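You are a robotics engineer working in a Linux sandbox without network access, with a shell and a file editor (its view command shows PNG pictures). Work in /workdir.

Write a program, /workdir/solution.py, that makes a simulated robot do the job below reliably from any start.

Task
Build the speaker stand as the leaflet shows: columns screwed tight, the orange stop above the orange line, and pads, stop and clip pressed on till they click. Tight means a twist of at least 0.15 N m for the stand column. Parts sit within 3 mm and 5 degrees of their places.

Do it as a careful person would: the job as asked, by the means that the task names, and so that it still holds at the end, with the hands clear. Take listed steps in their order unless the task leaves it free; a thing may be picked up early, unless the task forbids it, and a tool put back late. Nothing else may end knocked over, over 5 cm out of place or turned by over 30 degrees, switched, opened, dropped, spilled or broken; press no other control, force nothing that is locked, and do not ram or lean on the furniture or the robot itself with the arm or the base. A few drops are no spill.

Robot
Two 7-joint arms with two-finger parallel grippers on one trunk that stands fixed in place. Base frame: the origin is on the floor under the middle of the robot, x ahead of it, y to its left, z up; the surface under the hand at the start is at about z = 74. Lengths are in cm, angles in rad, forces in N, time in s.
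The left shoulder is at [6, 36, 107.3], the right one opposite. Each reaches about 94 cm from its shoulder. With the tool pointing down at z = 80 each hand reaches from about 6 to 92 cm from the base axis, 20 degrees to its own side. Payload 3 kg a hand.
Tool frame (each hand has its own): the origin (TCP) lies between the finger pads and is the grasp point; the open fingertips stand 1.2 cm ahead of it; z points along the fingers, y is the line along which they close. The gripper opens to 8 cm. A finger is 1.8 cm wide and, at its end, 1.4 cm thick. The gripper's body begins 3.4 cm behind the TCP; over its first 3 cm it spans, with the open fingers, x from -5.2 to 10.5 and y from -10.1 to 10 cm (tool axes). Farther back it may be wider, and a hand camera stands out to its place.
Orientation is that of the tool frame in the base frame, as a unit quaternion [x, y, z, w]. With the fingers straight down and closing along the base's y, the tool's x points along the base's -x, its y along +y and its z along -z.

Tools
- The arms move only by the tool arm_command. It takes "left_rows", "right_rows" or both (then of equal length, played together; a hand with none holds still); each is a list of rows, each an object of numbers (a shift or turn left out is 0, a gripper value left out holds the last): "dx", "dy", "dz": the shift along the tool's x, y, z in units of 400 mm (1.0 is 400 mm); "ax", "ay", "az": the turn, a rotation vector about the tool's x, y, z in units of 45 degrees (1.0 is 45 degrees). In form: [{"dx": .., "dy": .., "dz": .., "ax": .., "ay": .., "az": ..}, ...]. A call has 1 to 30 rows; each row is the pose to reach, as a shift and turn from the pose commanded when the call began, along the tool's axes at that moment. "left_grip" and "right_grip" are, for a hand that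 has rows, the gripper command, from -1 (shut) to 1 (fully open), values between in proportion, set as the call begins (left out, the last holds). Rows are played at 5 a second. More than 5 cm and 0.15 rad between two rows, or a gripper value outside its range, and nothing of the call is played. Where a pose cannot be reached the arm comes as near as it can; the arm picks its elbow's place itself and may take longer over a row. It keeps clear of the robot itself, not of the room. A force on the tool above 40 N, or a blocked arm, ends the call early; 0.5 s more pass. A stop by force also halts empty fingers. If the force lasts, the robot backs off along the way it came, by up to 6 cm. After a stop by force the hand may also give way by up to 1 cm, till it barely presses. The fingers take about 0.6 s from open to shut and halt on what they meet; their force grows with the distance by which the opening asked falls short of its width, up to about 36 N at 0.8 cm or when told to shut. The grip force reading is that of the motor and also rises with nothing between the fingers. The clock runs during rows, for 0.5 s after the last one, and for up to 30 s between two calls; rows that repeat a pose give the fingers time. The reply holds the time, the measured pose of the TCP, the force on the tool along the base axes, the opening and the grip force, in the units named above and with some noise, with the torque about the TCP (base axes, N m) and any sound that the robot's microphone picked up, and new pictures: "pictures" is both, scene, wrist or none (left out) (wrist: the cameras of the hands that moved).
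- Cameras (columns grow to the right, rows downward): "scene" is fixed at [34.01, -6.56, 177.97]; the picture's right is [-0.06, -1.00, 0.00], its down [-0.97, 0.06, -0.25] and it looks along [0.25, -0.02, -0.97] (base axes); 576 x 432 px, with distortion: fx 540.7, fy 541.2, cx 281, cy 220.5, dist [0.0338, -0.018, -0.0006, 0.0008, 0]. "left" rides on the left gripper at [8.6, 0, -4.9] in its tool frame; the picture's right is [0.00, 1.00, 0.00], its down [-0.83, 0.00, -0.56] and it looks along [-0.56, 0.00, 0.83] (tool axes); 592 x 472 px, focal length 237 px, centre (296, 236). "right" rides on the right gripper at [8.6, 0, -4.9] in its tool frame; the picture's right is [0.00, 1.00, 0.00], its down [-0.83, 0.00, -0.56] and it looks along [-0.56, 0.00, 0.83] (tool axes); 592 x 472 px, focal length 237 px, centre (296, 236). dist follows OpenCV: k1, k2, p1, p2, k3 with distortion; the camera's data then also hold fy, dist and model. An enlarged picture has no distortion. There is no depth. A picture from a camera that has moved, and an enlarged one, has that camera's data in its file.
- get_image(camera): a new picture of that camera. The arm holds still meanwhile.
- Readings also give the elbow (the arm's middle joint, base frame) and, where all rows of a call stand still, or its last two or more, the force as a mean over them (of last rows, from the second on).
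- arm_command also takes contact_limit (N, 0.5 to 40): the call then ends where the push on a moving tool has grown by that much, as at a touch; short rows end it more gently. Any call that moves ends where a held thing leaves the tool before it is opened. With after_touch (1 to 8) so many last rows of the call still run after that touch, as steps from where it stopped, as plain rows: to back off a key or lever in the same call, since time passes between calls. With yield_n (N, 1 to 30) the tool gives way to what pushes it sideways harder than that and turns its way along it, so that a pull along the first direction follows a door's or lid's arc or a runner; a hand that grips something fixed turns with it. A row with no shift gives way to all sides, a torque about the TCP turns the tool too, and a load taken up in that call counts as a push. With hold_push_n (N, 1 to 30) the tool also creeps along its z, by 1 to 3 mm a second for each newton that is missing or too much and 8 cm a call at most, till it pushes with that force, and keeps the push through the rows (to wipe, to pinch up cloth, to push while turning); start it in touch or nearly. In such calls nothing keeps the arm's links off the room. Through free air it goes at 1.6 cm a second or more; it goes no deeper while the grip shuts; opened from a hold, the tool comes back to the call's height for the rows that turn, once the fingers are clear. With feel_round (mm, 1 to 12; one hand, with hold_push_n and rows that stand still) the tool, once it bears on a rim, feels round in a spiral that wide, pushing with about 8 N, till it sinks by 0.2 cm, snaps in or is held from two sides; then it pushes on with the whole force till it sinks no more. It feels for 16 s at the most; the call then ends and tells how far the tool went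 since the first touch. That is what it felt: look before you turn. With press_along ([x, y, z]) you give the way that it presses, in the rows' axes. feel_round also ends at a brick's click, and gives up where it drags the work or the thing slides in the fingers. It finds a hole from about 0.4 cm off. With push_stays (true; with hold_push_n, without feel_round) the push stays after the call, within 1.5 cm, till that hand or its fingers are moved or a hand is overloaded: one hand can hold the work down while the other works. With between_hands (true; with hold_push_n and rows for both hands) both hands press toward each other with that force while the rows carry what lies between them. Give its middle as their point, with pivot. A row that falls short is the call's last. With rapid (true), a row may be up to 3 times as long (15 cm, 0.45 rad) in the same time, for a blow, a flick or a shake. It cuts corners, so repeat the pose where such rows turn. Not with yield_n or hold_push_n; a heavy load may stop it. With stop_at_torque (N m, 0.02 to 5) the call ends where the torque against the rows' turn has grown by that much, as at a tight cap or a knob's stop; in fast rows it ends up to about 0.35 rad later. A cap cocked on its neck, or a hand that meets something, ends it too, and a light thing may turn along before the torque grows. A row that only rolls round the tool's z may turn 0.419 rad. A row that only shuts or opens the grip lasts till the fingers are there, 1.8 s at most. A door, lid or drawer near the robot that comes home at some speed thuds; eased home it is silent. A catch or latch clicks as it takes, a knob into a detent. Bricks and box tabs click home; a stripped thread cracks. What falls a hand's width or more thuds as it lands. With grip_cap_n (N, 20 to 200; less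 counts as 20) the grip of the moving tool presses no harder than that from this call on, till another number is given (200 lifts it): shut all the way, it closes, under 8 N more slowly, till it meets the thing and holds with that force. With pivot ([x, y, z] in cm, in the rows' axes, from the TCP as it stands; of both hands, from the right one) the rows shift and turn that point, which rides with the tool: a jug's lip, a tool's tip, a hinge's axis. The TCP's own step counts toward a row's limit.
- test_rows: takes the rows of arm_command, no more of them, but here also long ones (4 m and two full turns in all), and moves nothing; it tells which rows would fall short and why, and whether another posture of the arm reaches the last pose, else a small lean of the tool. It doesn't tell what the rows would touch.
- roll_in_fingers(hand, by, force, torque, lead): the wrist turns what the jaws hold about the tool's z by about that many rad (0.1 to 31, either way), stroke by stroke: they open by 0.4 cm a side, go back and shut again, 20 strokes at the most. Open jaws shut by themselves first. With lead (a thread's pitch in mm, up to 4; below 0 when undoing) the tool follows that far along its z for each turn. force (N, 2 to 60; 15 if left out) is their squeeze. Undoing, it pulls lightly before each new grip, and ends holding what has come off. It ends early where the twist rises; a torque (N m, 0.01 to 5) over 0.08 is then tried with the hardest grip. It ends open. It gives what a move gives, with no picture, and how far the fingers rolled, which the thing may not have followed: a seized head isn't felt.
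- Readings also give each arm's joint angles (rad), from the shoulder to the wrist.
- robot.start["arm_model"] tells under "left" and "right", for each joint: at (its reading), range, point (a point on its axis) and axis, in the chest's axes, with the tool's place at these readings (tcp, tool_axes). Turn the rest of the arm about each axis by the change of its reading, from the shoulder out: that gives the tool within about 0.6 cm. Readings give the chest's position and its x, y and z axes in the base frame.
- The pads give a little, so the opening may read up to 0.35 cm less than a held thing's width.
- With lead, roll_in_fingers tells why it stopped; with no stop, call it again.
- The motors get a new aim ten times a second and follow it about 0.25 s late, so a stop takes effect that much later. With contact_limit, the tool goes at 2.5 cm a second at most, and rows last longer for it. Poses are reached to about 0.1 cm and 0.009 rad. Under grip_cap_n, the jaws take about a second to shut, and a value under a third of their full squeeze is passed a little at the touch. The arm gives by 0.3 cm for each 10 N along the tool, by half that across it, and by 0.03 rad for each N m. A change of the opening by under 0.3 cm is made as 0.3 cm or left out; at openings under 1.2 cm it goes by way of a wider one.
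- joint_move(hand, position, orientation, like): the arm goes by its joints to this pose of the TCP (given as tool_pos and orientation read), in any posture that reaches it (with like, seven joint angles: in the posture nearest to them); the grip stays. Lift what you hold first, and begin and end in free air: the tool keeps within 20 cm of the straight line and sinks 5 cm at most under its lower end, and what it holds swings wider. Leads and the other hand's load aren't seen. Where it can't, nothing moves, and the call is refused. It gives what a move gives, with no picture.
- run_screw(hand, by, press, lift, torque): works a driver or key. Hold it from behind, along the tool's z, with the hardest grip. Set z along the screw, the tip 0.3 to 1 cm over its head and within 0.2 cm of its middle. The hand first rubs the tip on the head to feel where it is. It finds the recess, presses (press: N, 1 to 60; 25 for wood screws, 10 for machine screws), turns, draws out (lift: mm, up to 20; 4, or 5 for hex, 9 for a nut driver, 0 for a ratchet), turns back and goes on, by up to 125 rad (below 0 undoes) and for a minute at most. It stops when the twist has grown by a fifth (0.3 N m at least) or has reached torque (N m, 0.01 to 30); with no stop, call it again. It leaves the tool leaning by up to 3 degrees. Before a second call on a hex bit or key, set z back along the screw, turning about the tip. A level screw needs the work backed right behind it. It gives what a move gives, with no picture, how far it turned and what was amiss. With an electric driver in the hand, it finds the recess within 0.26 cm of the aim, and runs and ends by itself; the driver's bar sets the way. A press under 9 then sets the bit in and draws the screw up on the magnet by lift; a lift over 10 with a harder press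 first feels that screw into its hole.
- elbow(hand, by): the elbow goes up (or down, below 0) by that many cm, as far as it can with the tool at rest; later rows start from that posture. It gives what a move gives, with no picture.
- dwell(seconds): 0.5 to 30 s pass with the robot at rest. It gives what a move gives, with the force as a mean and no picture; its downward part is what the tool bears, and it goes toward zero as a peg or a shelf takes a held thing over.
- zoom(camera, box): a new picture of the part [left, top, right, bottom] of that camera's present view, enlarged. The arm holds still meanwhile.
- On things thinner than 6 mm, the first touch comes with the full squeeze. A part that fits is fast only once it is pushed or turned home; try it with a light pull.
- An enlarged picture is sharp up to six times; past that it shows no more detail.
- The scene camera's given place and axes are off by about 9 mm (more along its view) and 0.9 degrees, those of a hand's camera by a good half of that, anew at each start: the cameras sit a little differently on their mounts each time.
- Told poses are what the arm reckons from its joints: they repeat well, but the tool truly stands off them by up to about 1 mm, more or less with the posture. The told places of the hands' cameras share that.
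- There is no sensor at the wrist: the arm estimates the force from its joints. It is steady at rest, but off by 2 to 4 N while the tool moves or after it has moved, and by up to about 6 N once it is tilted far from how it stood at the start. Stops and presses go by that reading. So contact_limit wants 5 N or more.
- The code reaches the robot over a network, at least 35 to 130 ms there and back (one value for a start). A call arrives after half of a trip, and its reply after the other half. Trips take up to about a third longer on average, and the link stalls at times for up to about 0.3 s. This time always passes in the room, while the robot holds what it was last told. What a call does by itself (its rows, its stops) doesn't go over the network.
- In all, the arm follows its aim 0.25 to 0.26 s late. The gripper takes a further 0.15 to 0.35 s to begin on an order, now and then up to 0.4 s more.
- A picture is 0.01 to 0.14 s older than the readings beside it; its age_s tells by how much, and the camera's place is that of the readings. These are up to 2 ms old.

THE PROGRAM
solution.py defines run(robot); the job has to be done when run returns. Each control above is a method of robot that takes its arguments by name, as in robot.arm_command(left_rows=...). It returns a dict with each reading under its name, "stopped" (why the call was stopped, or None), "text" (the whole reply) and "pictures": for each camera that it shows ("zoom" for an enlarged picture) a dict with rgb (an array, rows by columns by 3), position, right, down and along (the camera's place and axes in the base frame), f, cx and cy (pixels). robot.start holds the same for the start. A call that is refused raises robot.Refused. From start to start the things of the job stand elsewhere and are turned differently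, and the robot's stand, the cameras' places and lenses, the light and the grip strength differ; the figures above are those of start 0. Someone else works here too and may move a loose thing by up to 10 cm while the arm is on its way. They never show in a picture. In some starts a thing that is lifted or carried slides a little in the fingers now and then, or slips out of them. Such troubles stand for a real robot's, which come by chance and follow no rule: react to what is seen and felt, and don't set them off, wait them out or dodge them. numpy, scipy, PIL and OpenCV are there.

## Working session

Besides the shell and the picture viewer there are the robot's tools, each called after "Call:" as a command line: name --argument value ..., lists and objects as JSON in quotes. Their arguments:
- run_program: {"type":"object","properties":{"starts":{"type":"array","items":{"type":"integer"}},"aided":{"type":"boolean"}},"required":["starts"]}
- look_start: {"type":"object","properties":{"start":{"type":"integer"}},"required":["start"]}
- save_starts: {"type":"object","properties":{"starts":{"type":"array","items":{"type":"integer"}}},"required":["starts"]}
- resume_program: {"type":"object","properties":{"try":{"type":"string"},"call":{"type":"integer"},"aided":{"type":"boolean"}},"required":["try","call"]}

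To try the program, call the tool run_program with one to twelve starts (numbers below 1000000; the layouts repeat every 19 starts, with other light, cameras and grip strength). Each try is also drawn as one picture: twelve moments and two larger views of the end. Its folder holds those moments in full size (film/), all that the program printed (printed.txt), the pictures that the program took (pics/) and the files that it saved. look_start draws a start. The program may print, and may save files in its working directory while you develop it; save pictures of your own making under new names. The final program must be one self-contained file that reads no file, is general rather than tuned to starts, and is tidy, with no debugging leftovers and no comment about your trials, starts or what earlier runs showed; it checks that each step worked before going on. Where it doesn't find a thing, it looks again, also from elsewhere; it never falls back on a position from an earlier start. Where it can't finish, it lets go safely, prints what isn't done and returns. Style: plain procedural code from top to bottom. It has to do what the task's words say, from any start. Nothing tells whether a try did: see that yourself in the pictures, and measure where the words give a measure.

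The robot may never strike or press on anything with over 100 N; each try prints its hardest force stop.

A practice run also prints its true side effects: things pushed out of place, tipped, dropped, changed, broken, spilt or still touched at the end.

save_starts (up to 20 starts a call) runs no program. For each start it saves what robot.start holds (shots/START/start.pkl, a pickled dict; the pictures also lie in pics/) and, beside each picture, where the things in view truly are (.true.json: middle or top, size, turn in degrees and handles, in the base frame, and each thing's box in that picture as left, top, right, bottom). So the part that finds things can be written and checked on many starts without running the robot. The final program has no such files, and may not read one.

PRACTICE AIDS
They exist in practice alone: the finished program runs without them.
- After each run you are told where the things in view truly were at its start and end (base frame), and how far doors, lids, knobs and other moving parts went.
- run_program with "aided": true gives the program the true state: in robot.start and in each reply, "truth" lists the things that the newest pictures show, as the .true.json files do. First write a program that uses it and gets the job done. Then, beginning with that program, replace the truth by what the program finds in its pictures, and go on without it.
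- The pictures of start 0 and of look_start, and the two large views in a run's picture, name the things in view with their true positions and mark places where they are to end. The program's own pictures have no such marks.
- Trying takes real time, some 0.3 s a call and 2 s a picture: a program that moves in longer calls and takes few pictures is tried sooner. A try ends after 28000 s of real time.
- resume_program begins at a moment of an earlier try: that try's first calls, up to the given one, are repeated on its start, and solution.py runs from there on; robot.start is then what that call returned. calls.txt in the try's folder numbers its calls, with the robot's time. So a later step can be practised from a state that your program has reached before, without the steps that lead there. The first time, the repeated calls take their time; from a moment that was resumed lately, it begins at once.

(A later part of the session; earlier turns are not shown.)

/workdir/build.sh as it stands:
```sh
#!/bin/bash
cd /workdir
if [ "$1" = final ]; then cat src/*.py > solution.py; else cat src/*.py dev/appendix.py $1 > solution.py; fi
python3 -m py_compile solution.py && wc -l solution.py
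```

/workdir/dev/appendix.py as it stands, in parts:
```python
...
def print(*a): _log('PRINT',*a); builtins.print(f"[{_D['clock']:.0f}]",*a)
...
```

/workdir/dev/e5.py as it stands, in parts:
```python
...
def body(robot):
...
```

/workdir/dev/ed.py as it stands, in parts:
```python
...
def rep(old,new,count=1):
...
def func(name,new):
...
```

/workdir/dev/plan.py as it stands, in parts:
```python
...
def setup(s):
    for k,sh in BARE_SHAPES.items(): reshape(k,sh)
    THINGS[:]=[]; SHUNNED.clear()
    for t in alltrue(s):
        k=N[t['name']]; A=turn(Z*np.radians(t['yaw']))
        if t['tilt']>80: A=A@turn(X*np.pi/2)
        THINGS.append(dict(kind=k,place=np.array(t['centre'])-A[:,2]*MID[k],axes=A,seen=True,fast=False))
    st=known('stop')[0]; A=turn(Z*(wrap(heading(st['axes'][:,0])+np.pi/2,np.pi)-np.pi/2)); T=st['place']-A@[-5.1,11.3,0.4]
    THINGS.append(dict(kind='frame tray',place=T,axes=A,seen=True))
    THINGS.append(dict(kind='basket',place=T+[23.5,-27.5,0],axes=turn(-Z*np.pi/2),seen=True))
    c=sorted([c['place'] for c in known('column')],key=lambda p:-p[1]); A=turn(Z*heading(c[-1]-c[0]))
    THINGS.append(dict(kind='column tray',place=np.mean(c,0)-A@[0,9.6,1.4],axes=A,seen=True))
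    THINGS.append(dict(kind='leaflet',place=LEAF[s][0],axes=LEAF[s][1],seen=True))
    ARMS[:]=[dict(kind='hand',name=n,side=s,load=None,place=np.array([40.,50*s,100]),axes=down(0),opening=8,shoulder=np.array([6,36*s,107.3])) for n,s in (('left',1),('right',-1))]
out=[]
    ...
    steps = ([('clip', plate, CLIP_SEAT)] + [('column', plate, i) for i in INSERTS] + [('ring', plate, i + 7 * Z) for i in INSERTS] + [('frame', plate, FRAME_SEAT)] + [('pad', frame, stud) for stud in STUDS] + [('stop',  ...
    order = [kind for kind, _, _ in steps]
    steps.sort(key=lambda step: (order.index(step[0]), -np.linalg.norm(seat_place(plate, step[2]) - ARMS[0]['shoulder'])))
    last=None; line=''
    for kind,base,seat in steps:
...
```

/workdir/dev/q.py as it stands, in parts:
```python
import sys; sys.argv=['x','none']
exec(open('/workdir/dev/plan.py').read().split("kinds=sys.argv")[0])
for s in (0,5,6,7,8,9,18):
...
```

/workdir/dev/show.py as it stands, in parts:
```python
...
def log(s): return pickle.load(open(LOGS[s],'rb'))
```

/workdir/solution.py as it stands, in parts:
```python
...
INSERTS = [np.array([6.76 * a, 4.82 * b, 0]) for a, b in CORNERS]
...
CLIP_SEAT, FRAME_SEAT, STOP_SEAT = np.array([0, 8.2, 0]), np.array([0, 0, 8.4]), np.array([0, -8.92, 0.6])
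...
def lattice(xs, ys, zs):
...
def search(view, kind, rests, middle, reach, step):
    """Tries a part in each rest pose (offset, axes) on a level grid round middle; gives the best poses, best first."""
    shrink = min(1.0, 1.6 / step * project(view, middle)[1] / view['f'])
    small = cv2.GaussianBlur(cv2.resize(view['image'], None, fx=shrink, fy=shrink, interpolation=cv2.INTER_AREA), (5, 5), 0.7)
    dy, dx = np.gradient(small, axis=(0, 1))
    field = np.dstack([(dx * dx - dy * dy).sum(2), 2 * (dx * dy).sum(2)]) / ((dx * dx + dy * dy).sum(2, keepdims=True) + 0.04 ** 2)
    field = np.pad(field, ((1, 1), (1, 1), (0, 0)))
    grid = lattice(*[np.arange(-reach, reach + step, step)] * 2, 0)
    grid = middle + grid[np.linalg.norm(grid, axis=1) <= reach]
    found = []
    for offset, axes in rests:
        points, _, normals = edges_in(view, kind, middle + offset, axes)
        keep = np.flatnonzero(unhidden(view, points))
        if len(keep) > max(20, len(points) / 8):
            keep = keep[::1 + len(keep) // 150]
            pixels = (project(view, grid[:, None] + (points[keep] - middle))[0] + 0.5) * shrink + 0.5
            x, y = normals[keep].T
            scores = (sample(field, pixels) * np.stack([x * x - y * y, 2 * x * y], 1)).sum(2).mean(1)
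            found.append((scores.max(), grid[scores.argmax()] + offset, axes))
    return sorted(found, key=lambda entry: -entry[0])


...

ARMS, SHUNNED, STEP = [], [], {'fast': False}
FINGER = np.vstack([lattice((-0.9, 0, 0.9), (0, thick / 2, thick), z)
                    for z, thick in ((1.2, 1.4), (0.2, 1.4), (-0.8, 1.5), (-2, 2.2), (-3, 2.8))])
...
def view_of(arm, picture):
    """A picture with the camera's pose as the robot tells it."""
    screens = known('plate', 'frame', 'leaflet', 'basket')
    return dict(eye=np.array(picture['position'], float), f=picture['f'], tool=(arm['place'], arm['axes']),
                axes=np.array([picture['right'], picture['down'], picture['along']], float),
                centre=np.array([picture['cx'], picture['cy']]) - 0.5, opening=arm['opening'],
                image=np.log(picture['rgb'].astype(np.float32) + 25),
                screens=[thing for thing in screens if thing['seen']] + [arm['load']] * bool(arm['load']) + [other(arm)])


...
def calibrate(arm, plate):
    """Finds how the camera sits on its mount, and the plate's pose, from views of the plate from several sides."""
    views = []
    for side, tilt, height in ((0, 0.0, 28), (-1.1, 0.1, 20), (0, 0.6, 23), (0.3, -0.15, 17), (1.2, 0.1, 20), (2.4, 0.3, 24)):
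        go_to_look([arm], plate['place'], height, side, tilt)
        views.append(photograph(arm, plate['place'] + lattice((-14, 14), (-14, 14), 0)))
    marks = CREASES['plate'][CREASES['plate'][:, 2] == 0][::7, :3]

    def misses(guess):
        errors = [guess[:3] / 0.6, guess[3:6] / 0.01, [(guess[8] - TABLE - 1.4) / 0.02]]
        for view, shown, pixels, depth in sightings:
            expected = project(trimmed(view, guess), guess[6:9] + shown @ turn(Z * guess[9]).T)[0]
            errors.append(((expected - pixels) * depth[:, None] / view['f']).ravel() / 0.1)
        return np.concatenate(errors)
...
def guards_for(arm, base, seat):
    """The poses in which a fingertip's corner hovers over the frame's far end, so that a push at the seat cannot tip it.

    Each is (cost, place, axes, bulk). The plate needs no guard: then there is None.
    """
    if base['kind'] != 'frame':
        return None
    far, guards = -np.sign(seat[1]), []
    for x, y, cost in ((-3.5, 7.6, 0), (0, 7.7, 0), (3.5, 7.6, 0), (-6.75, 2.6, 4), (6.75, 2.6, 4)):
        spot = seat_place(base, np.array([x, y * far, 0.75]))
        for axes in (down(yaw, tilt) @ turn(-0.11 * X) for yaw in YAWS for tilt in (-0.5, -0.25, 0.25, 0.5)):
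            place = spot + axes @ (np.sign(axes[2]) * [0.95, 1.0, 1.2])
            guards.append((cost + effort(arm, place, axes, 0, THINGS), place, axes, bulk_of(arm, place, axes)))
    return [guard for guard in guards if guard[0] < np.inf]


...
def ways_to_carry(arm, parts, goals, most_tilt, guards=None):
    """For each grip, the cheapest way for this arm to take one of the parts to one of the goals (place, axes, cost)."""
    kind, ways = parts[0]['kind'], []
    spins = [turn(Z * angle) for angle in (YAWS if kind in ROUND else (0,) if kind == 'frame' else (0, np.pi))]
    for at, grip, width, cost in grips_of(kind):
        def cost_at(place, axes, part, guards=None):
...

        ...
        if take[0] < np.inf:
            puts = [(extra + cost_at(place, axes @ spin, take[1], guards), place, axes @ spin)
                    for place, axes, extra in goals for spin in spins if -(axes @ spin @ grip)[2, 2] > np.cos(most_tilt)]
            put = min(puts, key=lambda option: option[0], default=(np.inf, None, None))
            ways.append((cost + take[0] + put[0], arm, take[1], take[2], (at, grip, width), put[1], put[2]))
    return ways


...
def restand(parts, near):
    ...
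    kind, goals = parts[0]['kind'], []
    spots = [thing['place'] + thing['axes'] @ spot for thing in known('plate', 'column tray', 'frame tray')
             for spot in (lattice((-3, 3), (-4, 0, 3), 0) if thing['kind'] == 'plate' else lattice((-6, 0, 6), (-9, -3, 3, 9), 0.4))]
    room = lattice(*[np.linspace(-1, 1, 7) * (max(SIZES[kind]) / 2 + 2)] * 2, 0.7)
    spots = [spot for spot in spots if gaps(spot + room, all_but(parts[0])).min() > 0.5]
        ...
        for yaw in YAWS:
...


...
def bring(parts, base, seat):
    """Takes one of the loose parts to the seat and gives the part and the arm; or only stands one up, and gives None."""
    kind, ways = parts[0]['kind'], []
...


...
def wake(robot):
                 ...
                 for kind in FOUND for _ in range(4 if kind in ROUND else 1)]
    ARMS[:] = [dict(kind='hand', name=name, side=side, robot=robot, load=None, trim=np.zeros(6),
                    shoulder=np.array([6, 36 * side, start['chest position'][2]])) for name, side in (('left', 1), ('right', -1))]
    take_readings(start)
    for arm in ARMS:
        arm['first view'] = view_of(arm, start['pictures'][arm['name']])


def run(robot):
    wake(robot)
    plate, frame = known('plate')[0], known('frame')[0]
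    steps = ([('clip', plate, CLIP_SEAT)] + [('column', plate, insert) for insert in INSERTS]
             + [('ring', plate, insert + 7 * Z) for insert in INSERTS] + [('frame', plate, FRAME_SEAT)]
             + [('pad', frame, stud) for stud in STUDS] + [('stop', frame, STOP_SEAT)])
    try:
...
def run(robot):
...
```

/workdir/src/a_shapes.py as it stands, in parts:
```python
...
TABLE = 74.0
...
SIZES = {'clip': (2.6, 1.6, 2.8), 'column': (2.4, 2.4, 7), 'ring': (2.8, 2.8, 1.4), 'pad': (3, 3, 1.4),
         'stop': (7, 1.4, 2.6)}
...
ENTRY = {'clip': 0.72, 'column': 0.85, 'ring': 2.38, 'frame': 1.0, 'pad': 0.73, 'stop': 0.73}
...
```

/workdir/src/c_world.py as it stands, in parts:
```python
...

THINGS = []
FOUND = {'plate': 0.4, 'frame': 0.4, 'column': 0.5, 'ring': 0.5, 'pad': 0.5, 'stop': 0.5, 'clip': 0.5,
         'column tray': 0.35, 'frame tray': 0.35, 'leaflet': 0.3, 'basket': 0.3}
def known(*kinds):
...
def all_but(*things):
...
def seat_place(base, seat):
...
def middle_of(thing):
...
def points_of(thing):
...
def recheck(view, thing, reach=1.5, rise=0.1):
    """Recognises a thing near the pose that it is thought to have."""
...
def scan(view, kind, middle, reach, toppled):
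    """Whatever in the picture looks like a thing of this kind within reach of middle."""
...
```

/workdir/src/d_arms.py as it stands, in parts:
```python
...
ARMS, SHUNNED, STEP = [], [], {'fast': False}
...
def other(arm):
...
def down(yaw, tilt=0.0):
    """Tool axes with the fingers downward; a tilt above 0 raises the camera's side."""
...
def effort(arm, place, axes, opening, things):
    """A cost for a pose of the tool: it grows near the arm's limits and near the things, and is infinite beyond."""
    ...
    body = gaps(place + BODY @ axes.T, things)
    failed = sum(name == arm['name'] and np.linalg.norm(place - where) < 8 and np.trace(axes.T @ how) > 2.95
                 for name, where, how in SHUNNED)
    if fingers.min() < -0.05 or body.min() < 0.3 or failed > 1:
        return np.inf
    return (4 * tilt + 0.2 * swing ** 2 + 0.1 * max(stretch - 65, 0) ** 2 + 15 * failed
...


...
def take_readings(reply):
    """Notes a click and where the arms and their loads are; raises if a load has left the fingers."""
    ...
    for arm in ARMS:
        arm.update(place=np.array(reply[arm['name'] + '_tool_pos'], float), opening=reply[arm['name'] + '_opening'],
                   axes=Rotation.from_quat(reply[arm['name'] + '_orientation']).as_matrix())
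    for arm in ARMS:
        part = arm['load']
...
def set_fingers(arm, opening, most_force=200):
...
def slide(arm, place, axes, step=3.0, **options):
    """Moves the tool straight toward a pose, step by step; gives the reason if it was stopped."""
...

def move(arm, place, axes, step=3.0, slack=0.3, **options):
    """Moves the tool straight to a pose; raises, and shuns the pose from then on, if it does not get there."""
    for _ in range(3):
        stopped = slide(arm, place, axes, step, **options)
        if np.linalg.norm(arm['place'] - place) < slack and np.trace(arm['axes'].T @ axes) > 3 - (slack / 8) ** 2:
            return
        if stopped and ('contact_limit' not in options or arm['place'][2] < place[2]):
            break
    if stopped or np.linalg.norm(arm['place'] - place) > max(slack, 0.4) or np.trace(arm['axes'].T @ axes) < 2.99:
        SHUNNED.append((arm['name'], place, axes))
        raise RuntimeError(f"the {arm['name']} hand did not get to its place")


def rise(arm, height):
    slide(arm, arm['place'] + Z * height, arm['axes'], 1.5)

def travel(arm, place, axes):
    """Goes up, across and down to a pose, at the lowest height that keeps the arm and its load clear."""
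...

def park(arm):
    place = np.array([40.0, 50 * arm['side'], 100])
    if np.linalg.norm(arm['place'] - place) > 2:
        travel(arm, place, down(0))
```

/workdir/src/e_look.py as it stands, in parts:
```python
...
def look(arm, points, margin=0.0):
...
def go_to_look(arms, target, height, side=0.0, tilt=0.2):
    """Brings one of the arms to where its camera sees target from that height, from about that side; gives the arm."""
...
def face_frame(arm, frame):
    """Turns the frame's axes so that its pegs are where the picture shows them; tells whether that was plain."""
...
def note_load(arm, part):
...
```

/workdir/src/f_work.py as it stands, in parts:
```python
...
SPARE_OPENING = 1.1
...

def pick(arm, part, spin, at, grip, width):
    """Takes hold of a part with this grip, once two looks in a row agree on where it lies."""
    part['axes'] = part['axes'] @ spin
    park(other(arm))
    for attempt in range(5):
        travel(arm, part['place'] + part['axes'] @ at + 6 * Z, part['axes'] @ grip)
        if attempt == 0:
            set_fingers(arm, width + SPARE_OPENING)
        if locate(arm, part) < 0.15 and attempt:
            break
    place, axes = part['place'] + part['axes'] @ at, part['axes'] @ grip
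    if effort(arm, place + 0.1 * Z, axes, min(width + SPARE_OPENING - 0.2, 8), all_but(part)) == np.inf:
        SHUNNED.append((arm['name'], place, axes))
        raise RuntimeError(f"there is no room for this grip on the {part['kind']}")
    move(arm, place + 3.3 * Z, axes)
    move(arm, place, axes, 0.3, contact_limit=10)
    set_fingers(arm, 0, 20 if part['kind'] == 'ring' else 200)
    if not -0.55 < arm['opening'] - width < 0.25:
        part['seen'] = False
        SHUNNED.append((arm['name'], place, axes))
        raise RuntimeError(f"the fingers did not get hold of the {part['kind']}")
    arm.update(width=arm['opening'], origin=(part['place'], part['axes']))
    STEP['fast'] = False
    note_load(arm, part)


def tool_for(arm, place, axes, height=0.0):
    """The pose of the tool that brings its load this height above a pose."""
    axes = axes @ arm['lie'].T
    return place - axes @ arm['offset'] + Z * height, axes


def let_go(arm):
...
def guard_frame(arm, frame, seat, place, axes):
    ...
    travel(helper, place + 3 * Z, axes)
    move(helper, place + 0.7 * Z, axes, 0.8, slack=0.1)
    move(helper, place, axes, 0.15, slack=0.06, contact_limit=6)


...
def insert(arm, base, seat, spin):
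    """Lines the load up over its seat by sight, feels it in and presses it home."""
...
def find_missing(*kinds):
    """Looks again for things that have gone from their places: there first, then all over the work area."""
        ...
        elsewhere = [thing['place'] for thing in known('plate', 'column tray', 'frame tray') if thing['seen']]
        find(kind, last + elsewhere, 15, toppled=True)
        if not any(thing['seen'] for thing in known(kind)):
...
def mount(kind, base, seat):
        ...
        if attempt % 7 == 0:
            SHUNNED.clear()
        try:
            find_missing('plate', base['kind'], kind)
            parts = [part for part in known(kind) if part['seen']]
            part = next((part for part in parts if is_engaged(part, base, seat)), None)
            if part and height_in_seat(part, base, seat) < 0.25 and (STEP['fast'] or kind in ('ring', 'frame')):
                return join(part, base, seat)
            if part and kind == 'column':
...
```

View /workdir/pics/a.png

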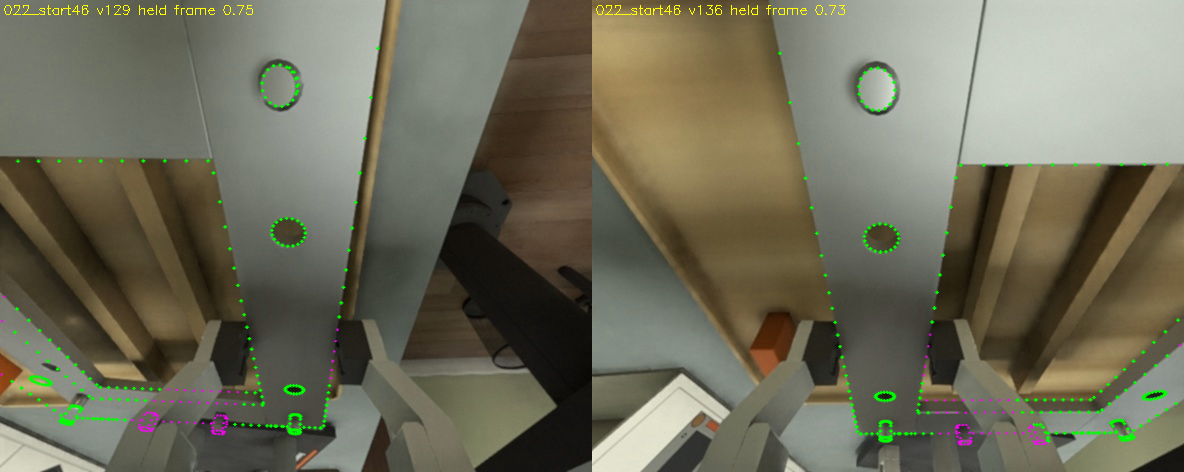

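```bash
cd /workdir && mkdir -p old/v5 && cp src/*.py old/v5/ && cat > /tmp/e2.py <<'EOF'
import sys; sys.path.insert(0,'/workdir/dev')
from ed import *
func('park','''
def park(arm):
    """Takes the hand aside, and there untwists the upper arm, which otherwise winds up till a joint is at its end."""
    side, robot = arm['side'], arm['robot']
    place = [40.0, 50.0 * side, 100.0]
    if np.linalg.norm(arm['place'] - place) > 2:
        travel(arm, np.array(place), down(0))
    if abs(arm['twist']) > 0.6:
        try:
            take_readings(robot.joint_move(hand=arm['name'], position=place, orientation=[0, 1, 0, 0],
                                           like=[0.4 * side, -0.5, 0, 2.7, 0, 0.9, 0.4 * side]))
        except robot.Refused as refusal:
            print(refusal)
''')
rep("""        arm.update(place=np.array(reply[arm['name'] + '_tool_pos'], float), opening=reply[arm['name'] + '_opening'],
                   axes=Rotation.from_quat(reply[arm['name'] + '_orientation']).as_matrix())
""","""        name = arm['name']
        arm.update(place=np.array(reply[name + '_tool_pos'], float), opening=reply[name + '_opening'],
                   axes=Rotation.from_quat(reply[name + '_orientation']).as_matrix(),
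                   twist=reply[name + '_joint angles'][2])
""")
rep("""    failed = sum(name == arm['name'] and np.linalg.norm(place - where) < 8 and np.trace(axes.T @ how) > 2.95
                 for name, where, how in SHUNNED)
    if fingers.min() < -0.05 or body.min() < 0.3 or failed > 1:
""","""    failed = sum(2 * max(np.trace(axes.T @ how) - 2.5, 0) for name, where, how in SHUNNED
                 if name == arm['name'] and np.linalg.norm((place - where)[:2]) < 8)
    if fingers.min() < -0.05 or body.min() < 0.3 or failed > 2.5:
""")
func('move','''
def move(arm, place, axes, step=3.0, slack=0.3, **options):
    """Moves the tool straight to a pose; raises, and shuns the pose from then on, if it does not get there."""
    for _ in range(3):
        stopped = slide(arm, place, axes, step, **options)
        miss, agreement = np.linalg.norm(arm['place'] - place), np.trace(arm['axes'].T @ axes)
        if miss < slack and agreement > 3 - (slack / 8) ** 2:
            return
        struck = stopped and 'contact_limit' not in options
        if struck or (stopped and arm['place'][2] < place[2]):
            break
    if struck or miss > max(slack, 0.4) or agreement < 2.99:
        SHUNNED.append((arm['name'], place, axes))
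        raise RuntimeError(f"the {arm['name']} hand did not get to its place")
''')
rep("""    move(helper, place + 0.7 * Z, axes, 0.8, slack=0.1)
    move(helper, place, axes, 0.15, slack=0.06, contact_limit=6)
""","""    move(helper, place + 0.7 * Z, axes, 0.8)
    move(helper, place, axes, 0.15, slack=0.12, contact_limit=8)
""")
func('pick','''
def pick(arm, part, spin, at, grip, width):
    """Takes hold of a part with this grip, once two looks in a row agree on where it lies."""
    def grasp(height=0.0):
        return seat_place(part, at) + height * Z, part['axes'] @ grip

    part['axes'] = part['axes'] @ spin
    park(other(arm))
    travel(arm, *grasp(6))
    set_fingers(arm, width + SPARE_OPENING)
    try:
        locate(arm, part)
        for _ in range(4):
            travel(arm, *grasp(6))
            if locate(arm, part) < 0.15:
                break
        else:
            lose(part)
        if effort(arm, *grasp(0.1), min(width + SPARE_OPENING - 0.2, 8), all_but(part)) == np.inf:
            raise RuntimeError(f"there is no room for this grip on the {part['kind']}")
        move(arm, *grasp(3.3))
        move(arm, *grasp(), 0.3, contact_limit=10)
        set_fingers(arm, 0, 20 if part['kind'] == 'ring' else 200)
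        if not -0.55 < arm['opening'] - width < 0.25:
            lose(part)
    except RuntimeError:
        SHUNNED.append((arm['name'], *grasp()))
        raise
    arm.update(width=arm['opening'], origin=(part['place'], part['axes']))
    STEP['fast'] = False
    note_load(arm, part)
''')
func('locate','''
def lose(thing):
    """Raises, and leaves the thing to be looked for again."""
    thing['seen'] = False
    MISSED_AT.append(thing['place'])
    raise RuntimeError(f"the {thing['kind']} is not where it was")


def locate(arm, thing, rise=0.1):
    """Corrects a thing's pose from a close look and tells by how much; raises if it is not there any more."""
    found = recheck(look(arm, points_of(thing), 1.5), thing, rise=rise)
    if found['share'] < 0.8 * FOUND[thing['kind']]:
        lose(thing)
    moved = np.linalg.norm(found['place'] - thing['place'])
    thing.update(found)
    return moved
''')
rep("THINGS = []\n","THINGS, MISSED_AT = [], []\n")
func('find','''
def is_fresh(thing):
    """Whether a find is something else than a small part that has been seen already."""
    return thing['kind'] not in SIZES or all(
        np.linalg.norm(middle_of(thing) - middle_of(seen)) > (2.6 if seen['kind'] == thing['kind'] else 1.2)
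        for seen in known(*SIZES) if seen['seen'])


def find(kind, middles, reach, arms=ARMS, again=False):
    """Looks round these places, from one side after another, till every thing of this kind has been seen.

    A thing that is looked for again may have toppled. It is likelier near the place, and less likely where it was missed.
    """
    for side, tilt, doubt in ((0, 0.15 if kind in ENTRY else -0.1, 0.15), (1.6, 0.3, 0.15), (-0.9, 0.1, 0)):
        for middle in middles:
            missing = [thing for thing in known(kind) if not thing['seen']]
            if not missing:
                return
            target = np.r_[middle[:2], TABLE + 1]
            try:
                arm = go_to_look(arms, target, 33, side, tilt)
            except RuntimeError as trouble:
                print(trouble)
                continue
            view = look(arm, target[None], reach + (2 if kind in SIZES else 12))
            found = scan(view, kind, target, reach, again)
            found += [recheck(view, thing, rise=0.3) for thing in missing if again and abs(thing['axes'][2]).max() > 0.99]
            for thing in found:
                thing['share'] -= doubt * sum(np.linalg.norm(thing['place'] - place) < 2.5 for place in MISSED_AT)
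            found.sort(key=lambda thing: 0.008 * again * np.linalg.norm((thing['place'] - target)[:2]) - thing['share'])
            for thing in found:
                if missing and thing['share'] > FOUND[kind] and is_fresh(thing):
                    if kind != 'frame' or face_frame(arm, thing):
                        missing.pop(0).update(thing, seen=True)
''')
rep("find(kind, last + elsewhere, 15, toppled=True)","find(kind, last + elsewhere, 15, again=True)")
rep("""            SHUNNED.clear()
        try:
            find_missing(""","""            SHUNNED.clear()
            MISSED_AT.clear()
        try:
            for arm in ARMS:
                if abs(arm['twist']) > 1.4:
                    park(arm)
            find_missing(""")
EOF
python3 /tmp/e2.py && ./build.sh final && awk 'length>120{print FILENAME":"FNR": "length}' src/*.py; grep -n "toppled" src/*.py
```

```text
1180 solution.py
src/b_vision.py:186: 126
src/b_vision.py:188: 131
src/e_look.py:12: 121
src/e_look.py:89: 122
src/e_look.py:104: 122
src/e_look.py:151: 126
src/f_work.py:22: 121
src/f_work.py:61: 121
src/f_work.py:127: 133
src/f_work.py:244: 121
src/f_work.py:377: 130
src/f_work.py:392: 126
src/c_world.py:61:def rests_of(kind, toppled):
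src/c_world.py:72:    if toppled or kind == 'clip':
src/c_world.py:74:    if toppled and kind in CLICKING:
src/c_world.py:76:    if toppled and kind == 'clip':
src/c_world.py:122:def scan(view, kind, middle, reach, toppled):
src/c_world.py:124:    rests = rests_of(kind, toppled)
src/c_world.py:126:        levels = {'plate': [1.4], 'frame': [1.7, 10] if toppled else [1.7]}.get(kind, [0])
src/e_look.py:89:    A thing that is looked for again may have toppled. It is likelier near the place, and less likely where it was missed.
```

```bash
cd /workdir && cat > /tmp/e3.py <<'EOF'
import sys; sys.path.insert(0,'/workdir/dev')
from ed import *
rep("""    small = cv2.GaussianBlur(cv2.resize(view['image'], None, fx=shrink, fy=shrink, interpolation=cv2.INTER_AREA), (5, 5), 0.7)
    dy, dx = np.gradient(small, axis=(0, 1))
    field = np.dstack([(dx * dx - dy * dy).sum(2), 2 * (dx * dy).sum(2)]) / ((dx * dx + dy * dy).sum(2, keepdims=True) + 0.04 ** 2)
    field = np.pad(field, ((1, 1), (1, 1), (0, 0)))
""","""    small = cv2.resize(view['image'], None, fx=shrink, fy=shrink, interpolation=cv2.INTER_AREA)
    dy, dx = np.gradient(cv2.GaussianBlur(small, (5, 5), 0.7), axis=(0, 1))
    field = np.dstack([(dx * dx - dy * dy).sum(2), 2 * (dx * dy).sum(2)])
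    field = np.pad(field / ((dx * dx + dy * dy).sum(2, keepdims=True) + 0.04 ** 2), ((1, 1), (1, 1), (0, 0)))
""")
rep("""    return dict(eye=np.array(picture['position'], float), f=picture['f'], tool""","""    screens = [thing for thing in screens if thing['seen']] + [arm['load']] * bool(arm['load']) + [other(arm)]
    return dict(eye=np.array(picture['position'], float), f=picture['f'], tool""")
rep("""                image=np.log(picture['rgb'].astype(np.float32) + 25),
                screens=[thing for thing in screens if thing['seen']] + [arm['load']] * bool(arm['load']) + [other(arm)])
""","""                image=np.log(picture['rgb'].astype(np.float32) + 25), screens=screens)
""")
rep("""    screens = known('plate', 'frame', 'leaflet', 'basket')
    screens = [thing for thing in screens if thing['seen']] + [arm['load']] * bool(arm['load']) + [other(arm)]
""","""    screens = [thing for thing in known('plate', 'frame', 'leaflet', 'basket') if thing['seen']]
    screens += [arm['load'], other(arm)] if arm['load'] else [other(arm)]
""")
rep("A thing that is looked for again may have toppled. It is likelier near the place, and less likely where it was missed.",
    "A thing that is looked for again may have toppled; it is likely near the place, but not where it was just missed.")
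rep("""            found += [recheck(view, thing, rise=0.3) for thing in missing if again and abs(thing['axes'][2]).max() > 0.99]
""","""            if again:
                found += [recheck(view, thing, rise=0.3) for thing in missing if abs(thing['axes'][2]).max() > 0.99]
""")
rep("""    for side, tilt, height in ((0, 0.0, 28), (-1.1, 0.1, 20), (0, 0.6, 23), (0.3, -0.15, 17), (1.2, 0.1, 20), (2.4, 0.3, 24)):
""","""    for side, tilt, height in ((0, 0.0, 28), (-1.1, 0.1, 20), (0, 0.6, 23),
                               (0.3, -0.15, 17), (1.2, 0.1, 20), (2.4, 0.3, 24)):
""")
rep("The poses in which a fingertip's corner hovers over the frame's far end, so that a push at the seat cannot tip it.",
    "The poses in which a fingertip's corner hovers over the frame's far end, so a push at the seat cannot tip it.")
rep("""            puts = [(extra + cost_at(place, axes @ spin, take[1], guards), place, axes @ spin)
                    for place, axes, extra in goals for spin in spins if -(axes @ spin @ grip)[2, 2] > np.cos(most_tilt)]
""","""            puts = [(extra + cost_at(place, axes @ spin, take[1], guards), place, axes @ spin)
                    for place, axes, extra in goals for spin in spins
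                    if -(axes @ spin @ grip)[2, 2] > np.cos(most_tilt)]
""")
rep("""    spots = [thing['place'] + thing['axes'] @ spot for thing in known('plate', 'column tray', 'frame tray')
             for spot in (lattice((-3, 3), (-4, 0, 3), 0) if thing['kind'] == 'plate' else lattice((-6, 0, 6), (-9, -3, 3, 9), 0.4))]
""","""    spots = [seat_place(plate, spot) for plate in known('plate') for spot in lattice((-3, 3), (-4, 0, 3), 0)]
    spots += [seat_place(tray, spot) for tray in known('column tray', 'frame tray')
              for spot in lattice((-6, 0, 6), (-9, -3, 3, 9), 0.4)]
""")
rep("Takes one of the loose parts to the seat and gives the part and the arm; or only stands one up, and gives None.",
    "Takes one of the parts to the seat and gives that part and the arm; or only stands one up, and gives None.")
rep("""    ARMS[:] = [dict(kind='hand', name=name, side=side, robot=robot, load=None, trim=np.zeros(6),
                    shoulder=np.array([6, 36 * side, start['chest position'][2]])) for name, side in (('left', 1), ('right', -1))]
""","""    ARMS[:] = [dict(kind='hand', name=name, side=side, robot=robot, load=None, trim=np.zeros(6),
                    shoulder=np.array([6, 36 * side, start['chest position'][2]]))
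               for name, side in (('left', 1), ('right', -1))]
""")
rep("""        order = [kind for kind, _, _ in steps]
        steps.sort(key=lambda step: (order.index(step[0]), -np.linalg.norm(seat_place(plate, step[2]) - ARMS[0]['shoulder'])))
""","""        order, left_shoulder = [kind for kind, _, _ in steps], ARMS[0]['shoulder']
        steps.sort(key=lambda step: (order.index(step[0]), -np.linalg.norm(seat_place(plate, step[2]) - left_shoulder)))
""")
rep("""    steps = ([('clip', plate, CLIP_SEAT)] + [('column', plate, insert) for insert in INSERTS]
             + [('ring', plate, insert + 7 * Z) for insert in INSERTS] + [('frame', plate, FRAME_SEAT)]""",
"""    steps = ([('clip', plate, CLIP_SEAT)] + [('column', plate, seat) for seat in INSERTS]
             + [('ring', plate, seat + 7 * Z) for seat in INSERTS] + [('frame', plate, FRAME_SEAT)]""")
rep("""def run(robot):
    wake""","""def run(robot):
    \"\"\"Works through the leaflet; a frame that a push has left standing high is seated again before the next step.\"\"\"
    wake""")
rep("""ARMS, SHUNNED, STEP = [], [], {'fast': False}
""","""ARMS = []
SHUNNED = []            # tool poses that have failed in the present step
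STEP = {'fast': False}  # whether the present step's part has clicked or is tight
""")
rep("THINGS, MISSED_AT = [], []\n","""THINGS = []
MISSED_AT = []  # places where a close look did not show what was expected
""")
EOF
python3 /tmp/e3.py && ./build.sh final && awk 'length>120{print FILENAME":"FNR": "length}' src/*.py; python3 - <<'EOF'
import ast,re
s=open('/workdir/solution.py').read(); t=ast.parse(s)
for n in t.body:
    names=[n.name] if isinstance(n,(ast.FunctionDef,ast.ClassDef)) else [x.id for tg in getattr(n,'targets',[]) for x in ast.walk(tg) if isinstance(x,ast.Name)]
    for k in names:
        if len(re.findall(r'\b'+k+r'\b',s))<2: print('unused',k)
import symtable,builtins
top=symtable.symtable(s,'x','exec'); G={x.get_name() for x in top.get_symbols()}
def walk(tb):
    for x in tb.get_symbols():
        if x.is_global() and x.get_name() not in G and not hasattr(builtins,x.get_name()): print('undefined',tb.get_name(),x.get_name())
        if tb.get_type()=='function' and x.is_local() and not x.is_referenced() and x.get_name() not in('_','.0') and not any(x.get_name() in [y.get_name() for y in c.get_symbols()] for c in tb.get_children()): print('unref',tb.get_name(),x.get_name())
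    for c in tb.get_children(): walk(c)
walk(top)
EOF
sed -i "s/ARMS\[:\]=\[dict(kind='hand',name=n,side=s,load=None,/ARMS[:]=[dict(kind='hand',name=n,side=s,twist=0,load=None,/" dev/plan.py dev/ol.py; python3 dev/plan.py clip,column,ring,frame,pad,stop 17 | cut -c1-250
```

```text
1189 solution.py
unused run
unref walls width
unref walls depth
unref walls height
unref walls across
unref walls along
unref creases b
unref known kinds
unref all_but things
unref turned tip
unref bulk_of wrist
unref travel cloud
unref travel things
unref look margin
unref locate_load view
unref best_guard arm
unref best_guard place
unref best_guard axes
unref ways_to_carry most_tilt
unref restand room
unref join seat
17 clip [17 r -61/-0.26>150/1.05 down[-5. -1.]][0 r 60/-0.00>62/0.00]2s 
17 column [0 l -59/0.00>-88/0.00]1s [0 l -59/0.00>-73/0.00]1s [0 l -59/0.00>-73/0.00]1s [0 l -59/0.00>-73/0.00]1s 
17 ring [1 l -59/0.00>-88/0.00]2s [1 l -59/0.00>-73/0.00]1s [1 r 91/0.00>92/0.00]1s [1 l -59/0.00>-88/0.00]0s 
17 frame [7 r 161/0.00>152/0.00]0s 
17 pad [9 r 91/0.00>152/0.00 w3 G6 -88/-0.25]5s [12 r 166/0.26>17/0.26 w3 G6 -57/-0.50]4s [13 r -119/0.00>152/0.00 w3 G8 -147/-0.50]4s [8 l -59/0.00>-28/0.00 w3 G6 92/-0.25]3s 
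17 stop [18 r 90/-0.26>62/-0.26 w1 G13 -147/-0.50]2s 
```

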